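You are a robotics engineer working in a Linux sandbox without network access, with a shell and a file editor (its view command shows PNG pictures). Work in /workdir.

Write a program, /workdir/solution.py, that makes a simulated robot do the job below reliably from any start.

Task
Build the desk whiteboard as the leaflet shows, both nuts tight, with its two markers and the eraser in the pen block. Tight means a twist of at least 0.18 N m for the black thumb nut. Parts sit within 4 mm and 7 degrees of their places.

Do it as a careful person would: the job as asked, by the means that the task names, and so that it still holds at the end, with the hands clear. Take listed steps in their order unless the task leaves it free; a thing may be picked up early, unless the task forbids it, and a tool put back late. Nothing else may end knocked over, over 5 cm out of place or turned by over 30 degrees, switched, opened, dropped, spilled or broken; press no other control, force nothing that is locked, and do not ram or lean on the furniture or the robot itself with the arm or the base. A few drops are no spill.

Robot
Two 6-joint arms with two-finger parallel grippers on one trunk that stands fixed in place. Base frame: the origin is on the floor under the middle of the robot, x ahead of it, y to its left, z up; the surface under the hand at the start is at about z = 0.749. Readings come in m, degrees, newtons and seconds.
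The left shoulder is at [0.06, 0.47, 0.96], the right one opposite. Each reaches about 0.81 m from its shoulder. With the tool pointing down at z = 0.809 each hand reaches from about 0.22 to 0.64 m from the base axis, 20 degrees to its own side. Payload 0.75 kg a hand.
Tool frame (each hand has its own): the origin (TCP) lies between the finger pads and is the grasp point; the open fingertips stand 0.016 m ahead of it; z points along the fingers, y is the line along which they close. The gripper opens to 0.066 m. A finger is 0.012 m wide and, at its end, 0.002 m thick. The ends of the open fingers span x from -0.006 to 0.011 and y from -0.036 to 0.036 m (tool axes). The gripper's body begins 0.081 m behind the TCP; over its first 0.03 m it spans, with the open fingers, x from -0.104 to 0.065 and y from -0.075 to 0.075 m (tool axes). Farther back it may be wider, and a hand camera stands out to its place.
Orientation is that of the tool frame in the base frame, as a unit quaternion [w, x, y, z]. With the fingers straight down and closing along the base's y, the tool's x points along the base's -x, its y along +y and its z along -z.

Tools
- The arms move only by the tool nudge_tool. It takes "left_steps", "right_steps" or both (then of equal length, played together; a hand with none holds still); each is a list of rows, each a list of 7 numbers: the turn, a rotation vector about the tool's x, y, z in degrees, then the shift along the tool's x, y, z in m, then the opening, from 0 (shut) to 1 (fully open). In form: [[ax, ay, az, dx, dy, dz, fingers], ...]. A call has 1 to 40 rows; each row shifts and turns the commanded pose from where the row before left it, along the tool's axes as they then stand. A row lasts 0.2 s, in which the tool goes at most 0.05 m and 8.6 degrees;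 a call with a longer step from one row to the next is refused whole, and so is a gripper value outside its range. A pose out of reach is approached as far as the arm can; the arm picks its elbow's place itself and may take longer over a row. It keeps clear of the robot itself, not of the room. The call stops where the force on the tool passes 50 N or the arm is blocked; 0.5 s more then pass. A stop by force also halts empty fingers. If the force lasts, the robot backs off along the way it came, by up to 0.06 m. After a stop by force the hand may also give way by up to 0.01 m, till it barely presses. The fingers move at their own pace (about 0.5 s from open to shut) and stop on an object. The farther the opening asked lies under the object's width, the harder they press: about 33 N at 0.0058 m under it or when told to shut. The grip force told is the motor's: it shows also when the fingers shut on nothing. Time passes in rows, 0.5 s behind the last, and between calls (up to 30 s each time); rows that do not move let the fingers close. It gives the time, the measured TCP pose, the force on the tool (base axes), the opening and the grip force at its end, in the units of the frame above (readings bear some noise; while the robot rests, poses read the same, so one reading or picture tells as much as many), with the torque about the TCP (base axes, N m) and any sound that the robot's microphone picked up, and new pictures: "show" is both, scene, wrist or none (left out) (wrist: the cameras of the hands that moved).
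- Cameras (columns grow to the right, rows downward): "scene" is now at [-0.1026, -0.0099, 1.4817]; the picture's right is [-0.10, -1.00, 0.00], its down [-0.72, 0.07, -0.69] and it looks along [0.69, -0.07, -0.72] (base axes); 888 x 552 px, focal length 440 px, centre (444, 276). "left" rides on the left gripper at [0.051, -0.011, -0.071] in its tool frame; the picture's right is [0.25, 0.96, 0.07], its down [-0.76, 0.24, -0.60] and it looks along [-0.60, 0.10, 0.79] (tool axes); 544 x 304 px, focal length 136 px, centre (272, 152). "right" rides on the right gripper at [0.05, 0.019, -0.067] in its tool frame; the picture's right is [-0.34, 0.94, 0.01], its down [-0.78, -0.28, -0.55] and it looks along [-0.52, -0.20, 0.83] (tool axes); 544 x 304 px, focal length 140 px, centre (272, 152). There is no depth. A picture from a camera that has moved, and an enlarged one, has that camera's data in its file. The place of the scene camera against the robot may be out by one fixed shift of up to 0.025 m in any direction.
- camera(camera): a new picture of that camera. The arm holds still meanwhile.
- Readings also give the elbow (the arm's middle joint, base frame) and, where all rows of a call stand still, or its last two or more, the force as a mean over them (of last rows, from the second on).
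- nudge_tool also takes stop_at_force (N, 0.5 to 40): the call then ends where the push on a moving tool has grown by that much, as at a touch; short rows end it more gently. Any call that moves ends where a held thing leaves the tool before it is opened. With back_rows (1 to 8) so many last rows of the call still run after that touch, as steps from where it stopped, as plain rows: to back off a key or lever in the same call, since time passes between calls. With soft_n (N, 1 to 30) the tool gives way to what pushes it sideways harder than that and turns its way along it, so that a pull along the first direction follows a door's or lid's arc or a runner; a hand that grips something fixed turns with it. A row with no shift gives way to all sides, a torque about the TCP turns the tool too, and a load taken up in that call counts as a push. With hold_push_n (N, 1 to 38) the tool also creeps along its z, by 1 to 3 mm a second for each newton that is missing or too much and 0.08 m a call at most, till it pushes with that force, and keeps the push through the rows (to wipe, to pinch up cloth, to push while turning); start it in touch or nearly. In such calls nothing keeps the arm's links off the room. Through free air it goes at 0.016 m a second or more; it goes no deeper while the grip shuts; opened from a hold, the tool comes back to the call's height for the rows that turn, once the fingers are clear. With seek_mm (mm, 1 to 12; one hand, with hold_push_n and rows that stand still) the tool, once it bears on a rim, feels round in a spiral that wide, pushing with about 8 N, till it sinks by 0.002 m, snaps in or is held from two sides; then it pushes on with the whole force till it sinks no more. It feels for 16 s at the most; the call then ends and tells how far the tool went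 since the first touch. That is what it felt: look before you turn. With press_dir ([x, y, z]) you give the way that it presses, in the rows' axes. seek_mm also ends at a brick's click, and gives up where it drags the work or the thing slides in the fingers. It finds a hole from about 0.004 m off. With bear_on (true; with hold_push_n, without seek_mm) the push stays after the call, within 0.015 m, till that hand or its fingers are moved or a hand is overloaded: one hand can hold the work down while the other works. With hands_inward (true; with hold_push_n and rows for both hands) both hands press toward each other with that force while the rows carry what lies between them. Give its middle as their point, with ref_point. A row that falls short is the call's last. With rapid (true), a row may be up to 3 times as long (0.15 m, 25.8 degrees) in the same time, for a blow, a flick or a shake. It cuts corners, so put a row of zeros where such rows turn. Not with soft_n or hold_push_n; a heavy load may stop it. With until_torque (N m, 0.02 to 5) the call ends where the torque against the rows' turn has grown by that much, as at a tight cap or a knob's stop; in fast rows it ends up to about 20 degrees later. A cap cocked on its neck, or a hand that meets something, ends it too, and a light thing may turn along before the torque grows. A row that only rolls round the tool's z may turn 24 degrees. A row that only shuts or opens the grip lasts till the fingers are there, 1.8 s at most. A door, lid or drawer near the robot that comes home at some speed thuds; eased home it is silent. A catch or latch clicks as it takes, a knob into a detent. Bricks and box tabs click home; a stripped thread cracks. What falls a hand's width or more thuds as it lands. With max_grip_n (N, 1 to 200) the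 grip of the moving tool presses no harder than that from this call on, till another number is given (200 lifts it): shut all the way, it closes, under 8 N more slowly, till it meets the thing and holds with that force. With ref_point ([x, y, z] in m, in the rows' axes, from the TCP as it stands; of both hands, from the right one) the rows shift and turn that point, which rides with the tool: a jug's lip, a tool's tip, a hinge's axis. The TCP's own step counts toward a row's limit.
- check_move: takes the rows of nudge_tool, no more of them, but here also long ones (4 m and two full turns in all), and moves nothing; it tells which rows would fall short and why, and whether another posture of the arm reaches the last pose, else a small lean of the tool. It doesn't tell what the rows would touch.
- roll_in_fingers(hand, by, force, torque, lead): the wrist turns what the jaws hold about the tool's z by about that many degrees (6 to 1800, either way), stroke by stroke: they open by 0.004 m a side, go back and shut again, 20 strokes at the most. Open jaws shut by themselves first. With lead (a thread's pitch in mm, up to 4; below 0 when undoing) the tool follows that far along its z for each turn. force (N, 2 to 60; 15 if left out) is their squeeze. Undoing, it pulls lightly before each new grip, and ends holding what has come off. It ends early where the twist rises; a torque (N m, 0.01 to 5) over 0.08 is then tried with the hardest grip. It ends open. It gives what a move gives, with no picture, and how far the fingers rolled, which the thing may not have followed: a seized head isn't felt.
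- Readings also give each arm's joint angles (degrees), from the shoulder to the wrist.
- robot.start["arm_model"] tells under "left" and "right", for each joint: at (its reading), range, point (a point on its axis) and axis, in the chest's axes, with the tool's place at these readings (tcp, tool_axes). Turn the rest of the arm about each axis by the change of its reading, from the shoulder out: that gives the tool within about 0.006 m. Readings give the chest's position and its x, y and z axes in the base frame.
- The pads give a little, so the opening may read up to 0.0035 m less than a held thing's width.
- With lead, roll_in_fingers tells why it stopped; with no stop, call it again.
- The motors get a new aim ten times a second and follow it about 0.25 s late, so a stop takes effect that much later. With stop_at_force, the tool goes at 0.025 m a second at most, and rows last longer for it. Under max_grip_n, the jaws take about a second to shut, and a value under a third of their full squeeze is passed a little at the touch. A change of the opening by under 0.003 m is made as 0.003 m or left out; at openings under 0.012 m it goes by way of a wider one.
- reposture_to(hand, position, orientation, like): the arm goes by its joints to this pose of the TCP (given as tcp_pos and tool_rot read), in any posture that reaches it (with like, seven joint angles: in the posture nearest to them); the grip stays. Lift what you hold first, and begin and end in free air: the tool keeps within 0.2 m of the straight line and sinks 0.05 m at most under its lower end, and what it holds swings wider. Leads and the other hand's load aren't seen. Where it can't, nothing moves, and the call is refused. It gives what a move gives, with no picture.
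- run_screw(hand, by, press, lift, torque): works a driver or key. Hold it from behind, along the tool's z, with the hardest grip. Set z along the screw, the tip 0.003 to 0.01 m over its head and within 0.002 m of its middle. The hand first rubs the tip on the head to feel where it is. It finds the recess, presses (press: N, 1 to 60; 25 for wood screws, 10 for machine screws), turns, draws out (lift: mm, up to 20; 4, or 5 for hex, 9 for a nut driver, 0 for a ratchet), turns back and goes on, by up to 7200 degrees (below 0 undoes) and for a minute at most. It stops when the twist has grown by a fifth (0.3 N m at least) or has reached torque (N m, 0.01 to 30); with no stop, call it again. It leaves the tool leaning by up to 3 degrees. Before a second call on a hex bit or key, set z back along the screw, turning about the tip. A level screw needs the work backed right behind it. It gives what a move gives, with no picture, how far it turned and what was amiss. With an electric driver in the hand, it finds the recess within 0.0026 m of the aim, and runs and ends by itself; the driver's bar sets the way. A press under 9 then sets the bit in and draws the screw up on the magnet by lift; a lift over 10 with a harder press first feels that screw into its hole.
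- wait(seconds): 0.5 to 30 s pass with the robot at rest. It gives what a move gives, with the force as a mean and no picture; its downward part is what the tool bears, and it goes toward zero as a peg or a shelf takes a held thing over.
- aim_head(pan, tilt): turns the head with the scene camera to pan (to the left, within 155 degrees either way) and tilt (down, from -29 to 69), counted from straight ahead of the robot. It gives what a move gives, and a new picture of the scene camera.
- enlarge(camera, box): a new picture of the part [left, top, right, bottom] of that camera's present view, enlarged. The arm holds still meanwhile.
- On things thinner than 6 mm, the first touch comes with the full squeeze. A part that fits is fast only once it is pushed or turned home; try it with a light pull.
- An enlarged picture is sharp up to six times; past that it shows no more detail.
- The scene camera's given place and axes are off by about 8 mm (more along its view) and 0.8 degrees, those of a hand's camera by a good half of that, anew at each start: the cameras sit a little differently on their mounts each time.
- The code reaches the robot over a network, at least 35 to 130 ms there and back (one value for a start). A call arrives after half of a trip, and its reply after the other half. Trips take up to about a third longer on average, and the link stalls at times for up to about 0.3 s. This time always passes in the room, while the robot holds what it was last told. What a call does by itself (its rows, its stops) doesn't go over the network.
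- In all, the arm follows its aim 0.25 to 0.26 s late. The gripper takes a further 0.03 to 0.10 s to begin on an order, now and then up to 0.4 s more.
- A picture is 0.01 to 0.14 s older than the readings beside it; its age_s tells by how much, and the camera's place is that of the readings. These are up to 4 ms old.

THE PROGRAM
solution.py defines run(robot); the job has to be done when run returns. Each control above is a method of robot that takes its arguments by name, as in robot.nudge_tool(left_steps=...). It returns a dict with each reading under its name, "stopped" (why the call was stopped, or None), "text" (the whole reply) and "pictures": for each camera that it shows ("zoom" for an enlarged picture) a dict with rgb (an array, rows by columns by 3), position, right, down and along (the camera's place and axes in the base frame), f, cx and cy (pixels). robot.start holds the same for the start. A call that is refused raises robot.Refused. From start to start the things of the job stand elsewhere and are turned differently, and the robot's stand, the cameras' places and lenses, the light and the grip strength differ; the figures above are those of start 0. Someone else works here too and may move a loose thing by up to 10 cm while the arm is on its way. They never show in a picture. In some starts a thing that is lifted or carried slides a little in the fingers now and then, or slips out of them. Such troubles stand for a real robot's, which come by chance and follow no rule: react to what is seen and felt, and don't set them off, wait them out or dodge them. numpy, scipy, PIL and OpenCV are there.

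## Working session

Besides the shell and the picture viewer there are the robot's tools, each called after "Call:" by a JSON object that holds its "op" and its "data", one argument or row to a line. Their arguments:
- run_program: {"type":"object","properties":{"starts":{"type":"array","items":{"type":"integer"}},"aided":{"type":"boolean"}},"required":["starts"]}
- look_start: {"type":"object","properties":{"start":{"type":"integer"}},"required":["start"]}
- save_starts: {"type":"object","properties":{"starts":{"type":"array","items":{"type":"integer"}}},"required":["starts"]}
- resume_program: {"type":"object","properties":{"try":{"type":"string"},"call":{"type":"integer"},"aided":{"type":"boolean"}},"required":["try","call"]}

Start 0 reads:
t: 0.0
left_tcp_pos: [0.3431, 0.0792, 1.0358]
left_tool_rot: [-0.005, 0.003, 1.0, 0.006]
left_ft_force: [0.1, -0.1, 0.0]
left_ft_torque: [-0.07, -0.05, -0.06]
left_finger_gap: 0.066
left_grip_force: 0.0
left_joint angles: [54.0, 26.6, 0.0, 56.9, 0.1, 97.4, 53.7]
left_elbow: [0.17, 0.3181, 1.202]
right_tcp_pos: [0.3055, -0.1762, 1.1199]
right_tool_rot: [-0.006, -0.002, 1.0, -0.006]
right_ft_force: [0.2, -0.1, 0.8]
right_ft_torque: [0.04, 0.0, -0.02]
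right_finger_gap: 0.066
right_grip_force: 0.1
right_joint angles: [50.1, 6.8, 0.0, 70.1, 0.1, 104.2, 49.8]
right_elbow: [0.1201, -0.3981, 1.251]
chest position: [-0.0001, -0.0001, 0.9601]
chest axes: [[1.0, -0.0004, 0.0], [0.0004, 1.0, 0.0], [0.0, 0.0, 1.0]]
head pan, tilt: [-5.4, 46.2]
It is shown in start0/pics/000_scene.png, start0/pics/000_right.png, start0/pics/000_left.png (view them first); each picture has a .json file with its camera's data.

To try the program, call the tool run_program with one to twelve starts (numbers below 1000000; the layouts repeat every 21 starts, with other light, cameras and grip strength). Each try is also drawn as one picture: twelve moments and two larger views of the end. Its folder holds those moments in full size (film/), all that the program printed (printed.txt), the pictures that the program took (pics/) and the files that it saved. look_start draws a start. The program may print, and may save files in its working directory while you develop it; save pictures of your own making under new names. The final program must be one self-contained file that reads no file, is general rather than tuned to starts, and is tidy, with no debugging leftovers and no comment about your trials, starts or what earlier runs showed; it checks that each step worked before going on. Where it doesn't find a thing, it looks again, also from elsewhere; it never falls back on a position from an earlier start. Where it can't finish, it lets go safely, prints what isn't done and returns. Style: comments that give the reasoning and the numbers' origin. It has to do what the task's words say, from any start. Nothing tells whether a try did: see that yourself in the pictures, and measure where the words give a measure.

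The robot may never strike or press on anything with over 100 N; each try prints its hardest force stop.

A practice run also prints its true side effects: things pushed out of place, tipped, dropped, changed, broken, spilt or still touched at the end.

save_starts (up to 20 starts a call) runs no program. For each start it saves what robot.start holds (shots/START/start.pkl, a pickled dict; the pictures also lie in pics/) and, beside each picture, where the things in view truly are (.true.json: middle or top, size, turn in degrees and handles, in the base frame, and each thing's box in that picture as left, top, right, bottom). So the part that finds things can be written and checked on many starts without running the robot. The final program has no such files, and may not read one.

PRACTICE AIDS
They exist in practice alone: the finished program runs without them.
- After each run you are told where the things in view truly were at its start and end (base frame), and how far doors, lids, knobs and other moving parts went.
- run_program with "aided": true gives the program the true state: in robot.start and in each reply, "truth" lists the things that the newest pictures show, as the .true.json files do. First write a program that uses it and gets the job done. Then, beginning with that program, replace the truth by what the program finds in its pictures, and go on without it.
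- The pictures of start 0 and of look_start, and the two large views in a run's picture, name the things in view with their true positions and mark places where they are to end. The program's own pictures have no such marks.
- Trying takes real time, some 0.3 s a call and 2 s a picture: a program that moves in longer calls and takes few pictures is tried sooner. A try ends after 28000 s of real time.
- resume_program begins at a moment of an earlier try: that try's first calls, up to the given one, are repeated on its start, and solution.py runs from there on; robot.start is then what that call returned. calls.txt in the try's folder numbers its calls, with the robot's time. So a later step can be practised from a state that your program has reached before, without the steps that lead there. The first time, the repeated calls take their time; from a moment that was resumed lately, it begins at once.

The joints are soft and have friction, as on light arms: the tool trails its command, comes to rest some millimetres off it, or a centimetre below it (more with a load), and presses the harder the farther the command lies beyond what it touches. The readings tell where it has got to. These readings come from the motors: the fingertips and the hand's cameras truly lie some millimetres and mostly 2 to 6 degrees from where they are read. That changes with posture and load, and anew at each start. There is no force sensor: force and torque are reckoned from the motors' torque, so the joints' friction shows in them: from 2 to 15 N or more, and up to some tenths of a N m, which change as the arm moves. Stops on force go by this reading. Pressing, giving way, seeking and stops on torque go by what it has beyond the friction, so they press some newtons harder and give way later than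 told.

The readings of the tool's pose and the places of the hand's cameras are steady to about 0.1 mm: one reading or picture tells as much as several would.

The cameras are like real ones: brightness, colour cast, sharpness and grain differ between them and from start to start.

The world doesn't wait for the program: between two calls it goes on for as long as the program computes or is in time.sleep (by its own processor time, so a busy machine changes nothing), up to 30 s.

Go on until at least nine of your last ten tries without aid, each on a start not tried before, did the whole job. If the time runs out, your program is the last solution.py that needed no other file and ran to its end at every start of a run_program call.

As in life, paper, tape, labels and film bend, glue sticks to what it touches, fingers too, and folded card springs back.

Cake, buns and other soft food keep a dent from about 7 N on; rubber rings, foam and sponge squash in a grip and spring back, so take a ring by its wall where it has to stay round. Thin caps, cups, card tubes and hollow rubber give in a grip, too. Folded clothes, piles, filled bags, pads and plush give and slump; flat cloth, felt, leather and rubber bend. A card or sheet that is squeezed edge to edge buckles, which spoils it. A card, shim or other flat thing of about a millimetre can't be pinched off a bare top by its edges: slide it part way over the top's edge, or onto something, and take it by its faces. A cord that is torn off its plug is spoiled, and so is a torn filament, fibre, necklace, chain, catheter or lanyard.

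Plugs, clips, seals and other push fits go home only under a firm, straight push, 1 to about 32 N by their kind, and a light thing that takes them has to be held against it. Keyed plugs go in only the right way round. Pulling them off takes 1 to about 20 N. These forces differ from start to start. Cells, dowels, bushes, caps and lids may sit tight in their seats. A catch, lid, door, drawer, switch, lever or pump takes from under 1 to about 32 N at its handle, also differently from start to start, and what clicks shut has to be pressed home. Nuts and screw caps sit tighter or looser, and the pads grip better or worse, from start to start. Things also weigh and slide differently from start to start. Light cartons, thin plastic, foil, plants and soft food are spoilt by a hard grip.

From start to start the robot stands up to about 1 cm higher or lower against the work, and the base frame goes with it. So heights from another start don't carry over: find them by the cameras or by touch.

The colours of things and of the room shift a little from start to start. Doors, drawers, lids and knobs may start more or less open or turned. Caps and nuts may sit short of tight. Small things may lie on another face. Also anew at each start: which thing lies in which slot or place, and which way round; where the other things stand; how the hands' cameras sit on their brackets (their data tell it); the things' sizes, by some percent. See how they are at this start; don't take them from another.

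```bash
cd /workdir; ls -laR . | head -50; cat start0/pics/*.json; nproc; free -g; python3 -c "import cv2, scipy, numpy; print(cv2.__version__, scipy.__version__, numpy.__version__)"
```

```text
.:
total 16
drwxr-xr-x  4 agent agent 4096 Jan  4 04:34 .
drwxr-xr-x 22 root  root  4096 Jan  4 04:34 ..
drwxr-xr-x  2 agent agent 4096 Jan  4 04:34 pics
drwxr-xr-x  3 agent agent 4096 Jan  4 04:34 start0

./pics:
total 8
drwxr-xr-x 2 agent agent 4096 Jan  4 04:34 .
drwxr-xr-x 4 agent agent 4096 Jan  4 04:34 ..

./start0:
total 12
drwxr-xr-x 3 agent agent 4096 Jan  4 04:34 .
drwxr-xr-x 4 agent agent 4096 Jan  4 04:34 ..
drwxr-xr-x 2 agent agent 4096 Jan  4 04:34 pics

./start0/pics:
total 1088
drwxr-xr-x 2 agent agent   4096 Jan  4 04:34 .
drwxr-xr-x 3 agent agent   4096 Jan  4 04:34 ..
-rw-r--r-- 1 agent agent    197 Jan  1  1970 000_left.json
-rw-r--r-- 1 agent agent 256626 Jan  1  1970 000_left.png
-rw-r--r-- 1 agent agent    200 Jan  1  1970 000_right.json
-rw-r--r-- 1 agent agent 252512 Jan  1  1970 000_right.png
-rw-r--r-- 1 agent agent    200 Jan  1  1970 000_scene.json
-rw-r--r-- 1 agent agent 580422 Jan  1  1970 000_scene.png
{"position": [0.2923, 0.0675, 1.1065], "right": [-0.2479, 0.9672, -0.0546], "down": [0.7669, 0.2304, 0.5991], "along": [0.592, 0.1067, -0.7989], "f": 136.4, "cx": 272.0, "cy": 152.0, "age_s": 0.03}{"position": [0.2574, -0.1566, 1.1868], "right": [0.3411, 0.9395, -0.0293], "down": [0.7926, -0.2708, 0.5463], "along": [0.5054, -0.2096, -0.8371], "f": 140.4, "cx": 272.0, "cy": 152.0, "age_s": 0.04}{"position": [-0.1026, -0.0099, 1.4817], "right": [-0.095, -0.9955, 0.0], "down": [-0.7189, 0.0686, -0.6918], "along": [0.6886, -0.0657, -0.7221], "f": 439.7, "cx": 444.0, "cy": 276.0, "age_s": 0.029}2
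               total        used        free      shared  buff/cache   available
Mem:               3           0           3           0           0           3
Swap:              0           0           0
4.12.0 1.16.1 2.3.5
```

View /workdir/start0/pics/000_scene.png

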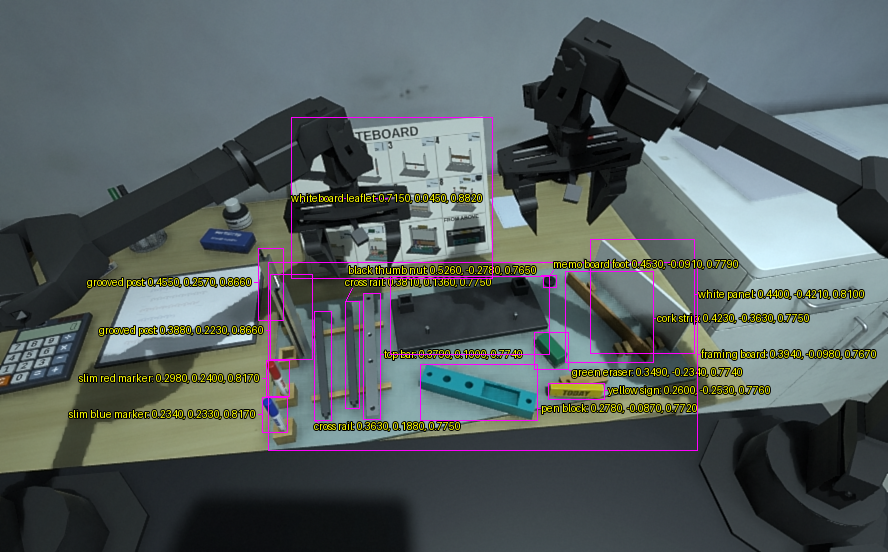

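View /workdir/start0/pics/000_right.png

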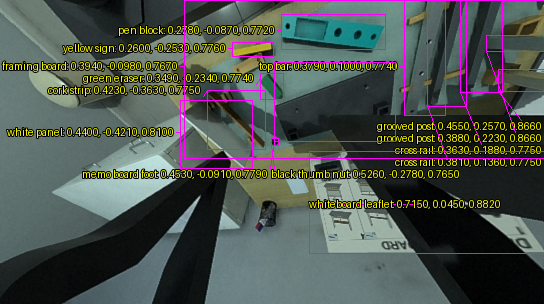

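View /workdir/start0/pics/000_left.png

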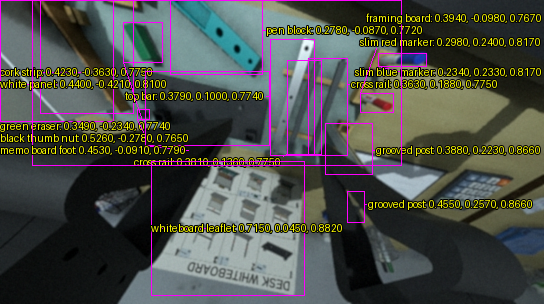

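Call:
{"op": "save_starts", "data": {
  "starts": [0,1,2,3,4,5,6,7,8,9,10,11,12,13,14,15,16,17,18,19]
}}

```text
shots/0: start.pkl, pics/000_scene.true.json, pics/000_right.true.json, pics/000_left.true.json
shots/1: start.pkl, pics/000_scene.true.json, pics/000_right.true.json, pics/000_left.true.json
shots/2: start.pkl, pics/000_scene.true.json, pics/000_right.true.json, pics/000_left.true.json
shots/3: start.pkl, pics/000_scene.true.json, pics/000_right.true.json, pics/000_left.true.json
shots/4: start.pkl, pics/000_scene.true.json, pics/000_right.true.json, pics/000_left.true.json
shots/5: start.pkl, pics/000_scene.true.json, pics/000_right.true.json, pics/000_left.true.json
shots/6: start.pkl, pics/000_scene.true.json, pics/000_right.true.json, pics/000_left.true.json
shots/7: start.pkl, pics/000_scene.true.json, pics/000_right.true.json, pics/000_left.true.json
shots/8: start.pkl, pics/000_scene.true.json, pics/000_right.true.json, pics/000_left.true.json
shots/9: start.pkl, pics/000_scene.true.json, pics/000_right.true.json, pics/000_left.true.json
shots/10: start.pkl, pics/000_scene.true.json, pics/000_right.true.json, pics/000_left.true.json
shots/11: start.pkl, pics/000_scene.true.json, pics/000_right.true.json, pics/000_left.true.json
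shots/12: start.pkl, pics/000_scene.true.json, pics/000_right.true.json, pics/000_left.true.json
start 13: the simulator could not run this start; take another
shots/14: start.pkl, pics/000_scene.true.json, pics/000_right.true.json, pics/000_left.true.json
shots/15: start.pkl, pics/000_scene.true.json, pics/000_right.true.json, pics/000_left.true.json
shots/16: start.pkl, pics/000_scene.true.json, pics/000_right.true.json, pics/000_left.true.json
shots/17: start.pkl, pics/000_scene.true.json, pics/000_right.true.json, pics/000_left.true.json
shots/18: start.pkl, pics/000_scene.true.json, pics/000_right.true.json, pics/000_left.true.json
shots/19: start.pkl, pics/000_scene.true.json, pics/000_right.true.json, pics/000_left.true.json
```

```bash
cd /workdir; ls shots/0 shots/0/pics; cat shots/0/pics/000_scene.true.json; echo; python3 -c "
import pickle
s=pickle.load(open('shots/0/start.pkl','rb'))
for k,v in s.items():
    if k=='pictures':
        for c,p in v.items(): print(c,{a:(b if a!='rgb' else b.shape) for a,b in p.items()})
    else: print(k,repr(v))
"
```

```text
shots/0:
pics
start.pkl

shots/0/pics:
000_left.json
000_left.png
000_left.true.json
000_right.json
000_right.png
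000_right.true.json
000_scene.json
000_scene.png
000_scene.true.json
{"time_s": 0.0, "things": [{"name": "grooved post", "centre": [0.455, 0.257, 0.866], "size": [0.018, 0.018, 0.216], "yaw": -174.0, "tilt": 0, "foot_top_z": [0.758, 0.974], "box": [258, 248, 283, 320]}, {"name": "grooved post", "centre": [0.388, 0.223, 0.866], "size": [0.018, 0.018, 0.216], "yaw": -11.0, "tilt": 0, "foot_top_z": [0.758, 0.974], "box": [270, 274, 312, 359]}, {"name": "cross rail", "centre": [0.363, 0.188, 0.775], "size": [0.23, 0.014, 0.014], "yaw": -170.0, "tilt": 0, "foot_top_z": [0.768, 0.782], "box": [314, 311, 331, 420]}, {"name": "cork strip", "centre": [0.423, -0.363, 0.775], "size": [0.23, 0.006, 0.035], "yaw": -157.0, "tilt": 0, "foot_top_z": [0.758, 0.792], "box": [565, 271, 653, 362]}, {"name": "cross rail", "centre": [0.381, 0.136, 0.775], "size": [0.23, 0.014, 0.014], "yaw": -174.0, "tilt": 0, "foot_top_z": [0.768, 0.782], "box": [345, 301, 359, 408]}, {"name": "white panel", "centre": [0.44, -0.421, 0.81], "size": [0.23, 0.006, 0.104], "yaw": -158.0, "tilt": 0, "foot_top_z": [0.758, 0.862], "box": [590, 239, 694, 353]}, {"name": "top bar", "centre": [0.379, 0.1, 0.774], "size": [0.269, 0.02, 0.012], "yaw": -177.0, "tilt": 0, "foot_top_z": [0.768, 0.78], "box": [363, 293, 380, 419]}, {"name": "yellow sign", "centre": [0.26, -0.253, 0.776], "size": [0.089, 0.012, 0.036], "yaw": 83.0, "tilt": 0, "foot_top_z": [0.758, 0.793], "box": [548, 383, 604, 399]}, {"name": "pen block", "centre": [0.278, -0.087, 0.772], "size": [0.198, 0.036, 0.028], "yaw": -112.0, "tilt": 0, "foot_top_z": [0.758, 0.786], "box": [420, 364, 537, 420]}, {"name": "slim blue marker", "centre": [0.234, 0.233, 0.817], "size": [0.014, 0.014, 0.111], "yaw": 133.0, "tilt": 0, "foot_top_z": [0.762, 0.873], "box": [262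, 397, 287, 432]}, {"name": "slim red marker", "centre": [0.298, 0.24, 0.817], "size": [0.014, 0.014, 0.111], "yaw": 20.0, "tilt": 0, "foot_top_z": [0.762, 0.873], "box": [266, 360, 289, 396]}, {"name": "green eraser", "centre": [0.349, -0.234, 0.774], "size": [0.059, 0.026, 0.032], "yaw": -154.0, "tilt": 0, "foot_top_z": [0.758, 0.789], "box": [534, 332, 568, 369]}, {"name": "black thumb nut", "centre": [0.526, -0.278, 0.765], "size": [0.026, 0.026, 0.015], "yaw": -33.0, "tilt": 0, "foot_top_z": [0.758, 0.773], "box": [543, 275, 556, 287]}, {"name": "framing board", "centre": [0.394, -0.098, 0.767], "size": [0.752, 0.317, 0.037], "yaw": -84.0, "tilt": 0, "foot_top_z": [0.749, 0.786], "box": [268, 262, 697, 450]}, {"name": "memo board foot", "centre": [0.453, -0.091, 0.779], "size": [0.297, 0.129, 0.042], "yaw": -84.0, "tilt": 0, "foot_top_z": [0.758, 0.799], "box": [390, 276, 549, 354]}, {"name": "whiteboard leaflet", "centre": [0.715, 0.045, 0.882], "size": [0.42, 0.193, 0.265], "yaw": -84.0, "tilt": 0, "foot_top_z": [0.749, 1.014], "box": [291, 117, 492, 278]}]}
stopped None
text 't: 0.0\nleft_tcp_pos: [0.3431, 0.0792, 1.0358]\nleft_tool_rot: [-0.005, 0.003, 1.0, 0.006]\nleft_ft_force: [0.1, -0.1, 0.0]\nleft_ft_torque: [-0.07, -0.05, -0.06]\nleft_finger_gap: 0.066\nleft_grip_force: 0.0\nleft_joint angles: [54.0, 26.6, 0.0, 56.9, 0.1, 97.4, 53.7]\nleft_elbow: [0.17, 0.3181, 1.202]\nright_tcp_pos: [0.3055, -0.1762, 1.1199]\nright_tool_rot: [-0.006, -0.002, 1.0, -0.006]\nright_ft_force: [0.2, -0.1, 0.8]\nright_ft_torque: [0.04, 0.0, -0.02]\nright_finger_gap: 0.066\nright_grip_force: 0.1\nright_joint angles: [50.1, 6.8, 0.0, 70.1, 0.1, 104.2, 49.8]\nright_elbow: [0.1201, -0.3981, 1.251]\nchest position: [-0.0001, -0.0001, 0.9601]\nchest axes: [[1.0, -0.0004, 0.0], [0.0004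, 1.0, 0.0], [0.0, 0.0, 1.0]]\nhead pan, tilt: [-5.4, 46.2]'
t 0.0
left_tcp_pos [0.3431, 0.0792, 1.0358]
left_tool_rot [-0.005, 0.003, 1.0, 0.006]
left_ft_force [0.1, -0.1, 0.0]
left_ft_torque [-0.07, -0.05, -0.06]
left_finger_gap 0.066
left_grip_force 0.0
left_joint angles [54.0, 26.6, 0.0, 56.9, 0.1, 97.4, 53.7]
left_elbow [0.17, 0.3181, 1.202]
right_tcp_pos [0.3055, -0.1762, 1.1199]
right_tool_rot [-0.006, -0.002, 1.0, -0.006]
right_ft_force [0.2, -0.1, 0.8]
right_ft_torque [0.04, 0.0, -0.02]
right_finger_gap 0.066
right_grip_force 0.1
right_joint angles [50.1, 6.8, 0.0, 70.1, 0.1, 104.2, 49.8]
right_elbow [0.1201, -0.3981, 1.251]
chest position [-0.0001, -0.0001, 0.9601]
chest axes [[1.0, -0.0004, 0.0], [0.0004, 1.0, 0.0], [0.0, 0.0, 1.0]]
head pan, tilt [-5.4, 46.2]
scene {'position': array([-0.1026, -0.0099,  1.4817]), 'right': array([-0.095 , -0.9955,  0.    ]), 'down': array([-0.7189,  0.0686, -0.6918]), 'along': array([ 0.6886, -0.0657, -0.7221]), 'f': 439.7, 'cx': 444.0, 'cy': 276.0, 'age_s': 0.029, 'rgb': (552, 888, 3)}
right {'position': array([ 0.2574, -0.1566,  1.1868]), 'right': array([ 0.3411,  0.9395, -0.0293]), 'down': array([ 0.7926, -0.2708,  0.5463]), 'along': array([ 0.5054, -0.2096, -0.8371]), 'f': 140.4, 'cx': 272.0, 'cy': 152.0, 'age_s': 0.04, 'rgb': (304, 544, 3)}
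left {'position': array([0.2923, 0.0675, 1.1065]), 'right': array([-0.2479,  0.9672, -0.0546]), 'down': array([0.7669, 0.2304, 0.5991]), 'along': array([ 0.592 ,  0.1067, -0.7989]), 'f': 136.4, 'cx': 272.0, 'cy': 152.0, 'age_s': 0.03, 'rgb': (304, 544, 3)}
arm_model {'left': {'at': [54.03, 26.59, 0.01, 56.93, 0.11, 97.45, 53.71], 'range': [[-175.0, 175.0], [-104.0, 70.0], [0.0, 0.0], [2.0, 178.0], [-175.0, 175.0], [-105.0, 126.0], [-175.0, 175.0]], 'point': [[0.06, 0.47, -0.0481], [0.06, 0.47, 0.0], [0.06, 0.47, 0.0], [0.1701, 0.3182, 0.2416], [0.2869, 0.1574, 0.2642], [0.3452, 0.077, 0.2755], [0.344, 0.0783, 0.1707]], 'axis': [[0.0, 0.0, -1.0], [0.8093, 0.5873, 0.0], [0.0, 0.0, 0.0], [0.8093, 0.5873, 0.0], [-0.5836, 0.8042, -0.1128], [0.8095, 0.5872, -0.0018], [0.0114, -0.0126, 0.9999]], 'slides': [False, False, False, False, False, False, False], 'tcp': [0.343, 0.0795, 0.0758], 'tool_axes': [[-0.9999, 0.0049, 0.0107], [0.0051, 0.9999, 0.0125], [-0.0106, 0.0126, -0.9999]]}, 'right': {'at': [50.07, 6.75, 0.0, 70.06, 0.09, 104.19, 49.81], 'range': [[-175.0, 175.0], [-104.0, 70.0], [0.0, 0.0], [2.0, 178.0], [-175.0, 175.0], [-105.0, 126.0], [-175.0, 175.0]], 'point': [[0.06, -0.47, -0.048], [0.06, -0.47, 0.0], [0.06, -0.47, 0.0], [0.1206, -0.3976, 0.2909], [0.2456, -0.2483, 0.3366], [0.3081, -0.1736, 0.3594], [0.3068, -0.1749, 0.2546]], 'axis': [[0.0, 0.0, 1.0], [-0.7668, 0.6418, 0.0], [0.0, 0.0, 0.0], [-0.7668, 0.6418, 0.0], [0.6249, 0.7466, 0.2282], [-0.7671, 0.6416, 0.0015], [-0.0123, -0.0124, -0.9998]], 'slides': [False, False, False, False, False, False, False], 'tcp': [0.3057, -0.1761, 0.1597], 'tool_axes': [[-0.9999, -0.0041, 0.0116], [-0.0043, 0.9999, -0.0123], [-0.0115, -0.0124, -0.9999]]}}
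```

```bash
cd /workdir; python3 - <<'E'
import json,glob
for s in range(20):
    try: d=json.load(open(f'shots/{s}/pics/000_scene.true.json'))
    except: continue
    print('---',s)
    for t in d['things']:
        print('  ',t['name'],t['centre'],t['size'],t['yaw'],t['tilt'],{k:v for k,v in t.items() if k not in('name','centre','size','yaw','tilt','foot_top_z','box')} or '')
    if s>=5: break
E
python3 - <<'E'
from PIL import Image
import os
ss=[s for s in range(20) if s!=13]
for k in range(0,len(ss),6):
    im=Image.new('RGB',(888*2,552*3))
    for i,s in enumerate(ss[k:k+6]):
        im.paste(Image.open(f'/workdir/shots/{s}/pics/000_scene.png'),((i%2)*888,(i//2)*552))
    os.makedirs('/workdir/v',exist_ok=True)
    im.save(f'/workdir/v/m{k//6}.png')
E
```

```text
--- 0
   grooved post [0.455, 0.257, 0.866] [0.018, 0.018, 0.216] -174.0 0 
   grooved post [0.388, 0.223, 0.866] [0.018, 0.018, 0.216] -11.0 0 
   cross rail [0.363, 0.188, 0.775] [0.23, 0.014, 0.014] -170.0 0 
   cork strip [0.423, -0.363, 0.775] [0.23, 0.006, 0.035] -157.0 0 
   cross rail [0.381, 0.136, 0.775] [0.23, 0.014, 0.014] -174.0 0 
   white panel [0.44, -0.421, 0.81] [0.23, 0.006, 0.104] -158.0 0 
   top bar [0.379, 0.1, 0.774] [0.269, 0.02, 0.012] -177.0 0 
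   yellow sign [0.26, -0.253, 0.776] [0.089, 0.012, 0.036] 83.0 0 
   pen block [0.278, -0.087, 0.772] [0.198, 0.036, 0.028] -112.0 0 
   slim blue marker [0.234, 0.233, 0.817] [0.014, 0.014, 0.111] 133.0 0 
   slim red marker [0.298, 0.24, 0.817] [0.014, 0.014, 0.111] 20.0 0 
   green eraser [0.349, -0.234, 0.774] [0.059, 0.026, 0.032] -154.0 0 
   black thumb nut [0.526, -0.278, 0.765] [0.026, 0.026, 0.015] -33.0 0 
   framing board [0.394, -0.098, 0.767] [0.752, 0.317, 0.037] -84.0 0 
   memo board foot [0.453, -0.091, 0.779] [0.297, 0.129, 0.042] -84.0 0 
   whiteboard leaflet [0.715, 0.045, 0.882] [0.42, 0.193, 0.265] -84.0 0 
--- 1
   grooved post [0.583, 0.321, 0.854] [0.017, 0.017, 0.205] 177.0 0 
   grooved post [0.533, 0.315, 0.854] [0.017, 0.017, 0.205] 179.0 0 
   cross rail [0.525, 0.256, 0.767] [0.218, 0.013, 0.013] 1.0 0 
   cork strip [0.502, -0.267, 0.768] [0.218, 0.006, 0.033] 179.0 0 
   cross rail [0.524, 0.212, 0.767] [0.218, 0.013, 0.013] -177.0 0 
   white panel [0.49, -0.328, 0.801] [0.218, 0.006, 0.099] 17.0 0 
   top bar [0.518, 0.177, 0.766] [0.256, 0.019, 0.011] -174.0 0 
   yellow sign [0.561, -0.397, 0.76] [0.085, 0.011, 0.034] 22.0 0 
   pen block [0.403, 0.007, 0.765] [0.188, 0.034, 0.026] 100.0 0 
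   slim blue marker [0.397, 0.318, 0.808] [0.013, 0.013, 0.105] -75.0 0 
   slim red marker [0.458, 0.316, 0.808] [0.013, 0.013, 0.105] 166.0 0 
   green eraser [0.588, -0.216, 0.766] [0.056, 0.024, 0.03] 119.0 0 
   black thumb nut [0.46, -0.072, 0.758] [0.024, 0.024, 0.014] 75.0 0 
   black thumb nut [0.471, 0.034, 0.758] [0.024, 0.024, 0.014] -40.0 0 
   framing board [0.508, -0.014, 0.76] [0.714, 0.301, 0.035] -91.0 0 
   memo board foot [0.564, -0.015, 0.771] [0.282, 0.122, 0.039] -91.0 0 
--- 2
   grooved post [0.506, 0.294, 0.86] [0.017, 0.017, 0.209] -172.0 0 
   grooved post [0.45, 0.27, 0.86] [0.017, 0.017, 0.209] 179.0 0 
   cross rail [0.433, 0.228, 0.772] [0.223, 0.013, 0.013] -173.0 0 
   cork strip [0.448, -0.3, 0.772] [0.223, 0.006, 0.034] -179.0 0 
   cross rail [0.437, 0.189, 0.772] [0.223, 0.013, 0.013] 10.0 0 
   white panel [0.449, -0.362, 0.806] [0.223, 0.006, 0.101] 160.0 0 
   top bar [0.447, 0.142, 0.771] [0.261, 0.019, 0.011] -165.0 0 
   yellow sign [0.314, -0.16, 0.768] [0.086, 0.011, 0.034] -1.0 24 
   pen block [0.315, 0.012, 0.769] [0.192, 0.034, 0.027] -70.0 0 
   slim blue marker [0.315, 0.292, 0.813] [0.013, 0.013, 0.107] 53.0 0 
   slim red marker [0.378, 0.293, 0.813] [0.013, 0.013, 0.107] 145.0 0 
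   green eraser [0.366, -0.392, 0.771] [0.057, 0.025, 0.031] -174.0 0 
   black thumb nut [0.382, -0.158, 0.763] [0.025, 0.025, 0.014] 69.0 0 
   black thumb nut [0.511, -0.245, 0.763] [0.025, 0.025, 0.014] -31.0 0 
   framing board [0.442, -0.041, 0.765] [0.728, 0.307, 0.035] -89.0 0 
   memo board foot [0.5, -0.04, 0.776] [0.287, 0.125, 0.04] -89.0 0 
--- 3
   grooved post [0.546, 0.376, 0.866] [0.018, 0.018, 0.217] 178.0 0 
   grooved post [0.466, 0.379, 0.866] [0.018, 0.018, 0.217] -91.0 0 
   cross rail [0.441, 0.333, 0.774] [0.231, 0.014, 0.014] 175.0 0 
   cork strip [0.416, -0.228, 0.775] [0.231, 0.006, 0.035] -158.0 0 
   cross rail [0.449, 0.289, 0.774] [0.231, 0.014, 0.014] 177.0 0 
   white panel [0.422, -0.3, 0.81] [0.231, 0.006, 0.104] 178.0 0 
   top bar [0.441, 0.221, 0.773] [0.27, 0.02, 0.012] 178.0 0 
   yellow sign [0.3, -0.063, 0.775] [0.089, 0.012, 0.036] -134.0 0 
   pen block [0.337, 0.097, 0.771] [0.199, 0.036, 0.028] -69.0 0 
   slim blue marker [0.322, 0.384, 0.817] [0.014, 0.014, 0.111] 76.0 0 
   slim red marker [0.387, 0.382, 0.817] [0.014, 0.014, 0.111] -85.0 0 
   green eraser [0.494, -0.34, 0.773] [0.06, 0.026, 0.032] -5.0 0 
   black thumb nut [0.25, -0.178, 0.761] [0.026, 0.026, 0.015] 88.0 90 
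   black thumb nut [0.568, -0.144, 0.765] [0.026, 0.026, 0.015] 175.0 0 
   framing board [0.434, 0.033, 0.767] [0.755, 0.318, 0.037] -92.0 0 
   memo board foot [0.494, 0.03, 0.778] [0.298, 0.129, 0.042] -92.0 0 
--- 4
   grooved post [0.466, 0.411, 0.858] [0.017, 0.017, 0.202] -92.0 0 
   grooved post [0.391, 0.428, 0.858] [0.017, 0.017, 0.202] -87.0 0 
   cross rail [0.386, 0.364, 0.772] [0.215, 0.013, 0.013] -169.0 0 
   cork strip [0.435, -0.145, 0.773] [0.215, 0.006, 0.032] -174.0 0 
   cross rail [0.379, 0.319, 0.772] [0.215, 0.013, 0.013] -169.0 0 
   white panel [0.442, -0.204, 0.805] [0.215, 0.006, 0.097] 173.0 0 
   top bar [0.4, 0.282, 0.772] [0.252, 0.019, 0.011] -169.0 0 
   yellow sign [0.388, -0.098, 0.773] [0.083, 0.011, 0.033] -82.0 0 
   pen block [0.315, 0.1, 0.77] [0.185, 0.033, 0.026] 92.0 0 
   slim blue marker [0.317, 0.419, 0.812] [0.013, 0.013, 0.104] -157.0 0 
   slim red marker [0.257, 0.413, 0.812] [0.013, 0.013, 0.104] 164.0 0 
   green eraser [0.277, -0.186, 0.769] [0.056, 0.024, 0.03] -142.0 12 
   black thumb nut [0.25, 0.042, 0.755] [0.024, 0.024, 0.014] -61.0 0 
   black thumb nut [0.513, -0.072, 0.764] [0.024, 0.024, 0.014] 87.0 0 
   framing board [0.408, 0.104, 0.766] [0.703, 0.296, 0.034] -84.0 0 
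   memo board foot [0.463, 0.11, 0.776] [0.278, 0.12, 0.039] -84.0 0 
--- 5
   grooved post [0.592, 0.334, 0.859] [0.018, 0.018, 0.217] 176.0 0 
   grooved post [0.513, 0.339, 0.859] [0.018, 0.018, 0.217] 174.0 0 
   cross rail [0.488, 0.292, 0.768] [0.23, 0.014, 0.014] 180.0 0 
   cork strip [0.461, -0.273, 0.768] [0.23, 0.006, 0.035] -164.0 0 
   cross rail [0.486, 0.232, 0.768] [0.23, 0.014, 0.014] 1.0 0 
   white panel [0.451, -0.337, 0.803] [0.23, 0.006, 0.104] 176.0 0 
   top bar [0.497, 0.182, 0.767] [0.27, 0.02, 0.012] -169.0 0 
   yellow sign [0.52, -0.297, 0.769] [0.089, 0.012, 0.036] 175.0 0 
   pen block [0.316, 0.042, 0.765] [0.198, 0.036, 0.028] -95.0 0 
   slim blue marker [0.369, 0.348, 0.81] [0.014, 0.014, 0.111] 80.0 0 
   slim red marker [0.434, 0.344, 0.81] [0.014, 0.014, 0.111] -84.0 0 
   green eraser [0.4, -0.131, 0.767] [0.059, 0.026, 0.032] -31.0 0 
   black thumb nut [0.48, -0.228, 0.758] [0.026, 0.026, 0.015] 9.0 0 
   black thumb nut [0.43, 0.092, 0.758] [0.026, 0.026, 0.015] 130.0 0 
   framing board [0.471, -0.006, 0.76] [0.753, 0.317, 0.037] -94.0 0 
   memo board foot [0.531, -0.009, 0.772] [0.297, 0.129, 0.042] -94.0 0 
```

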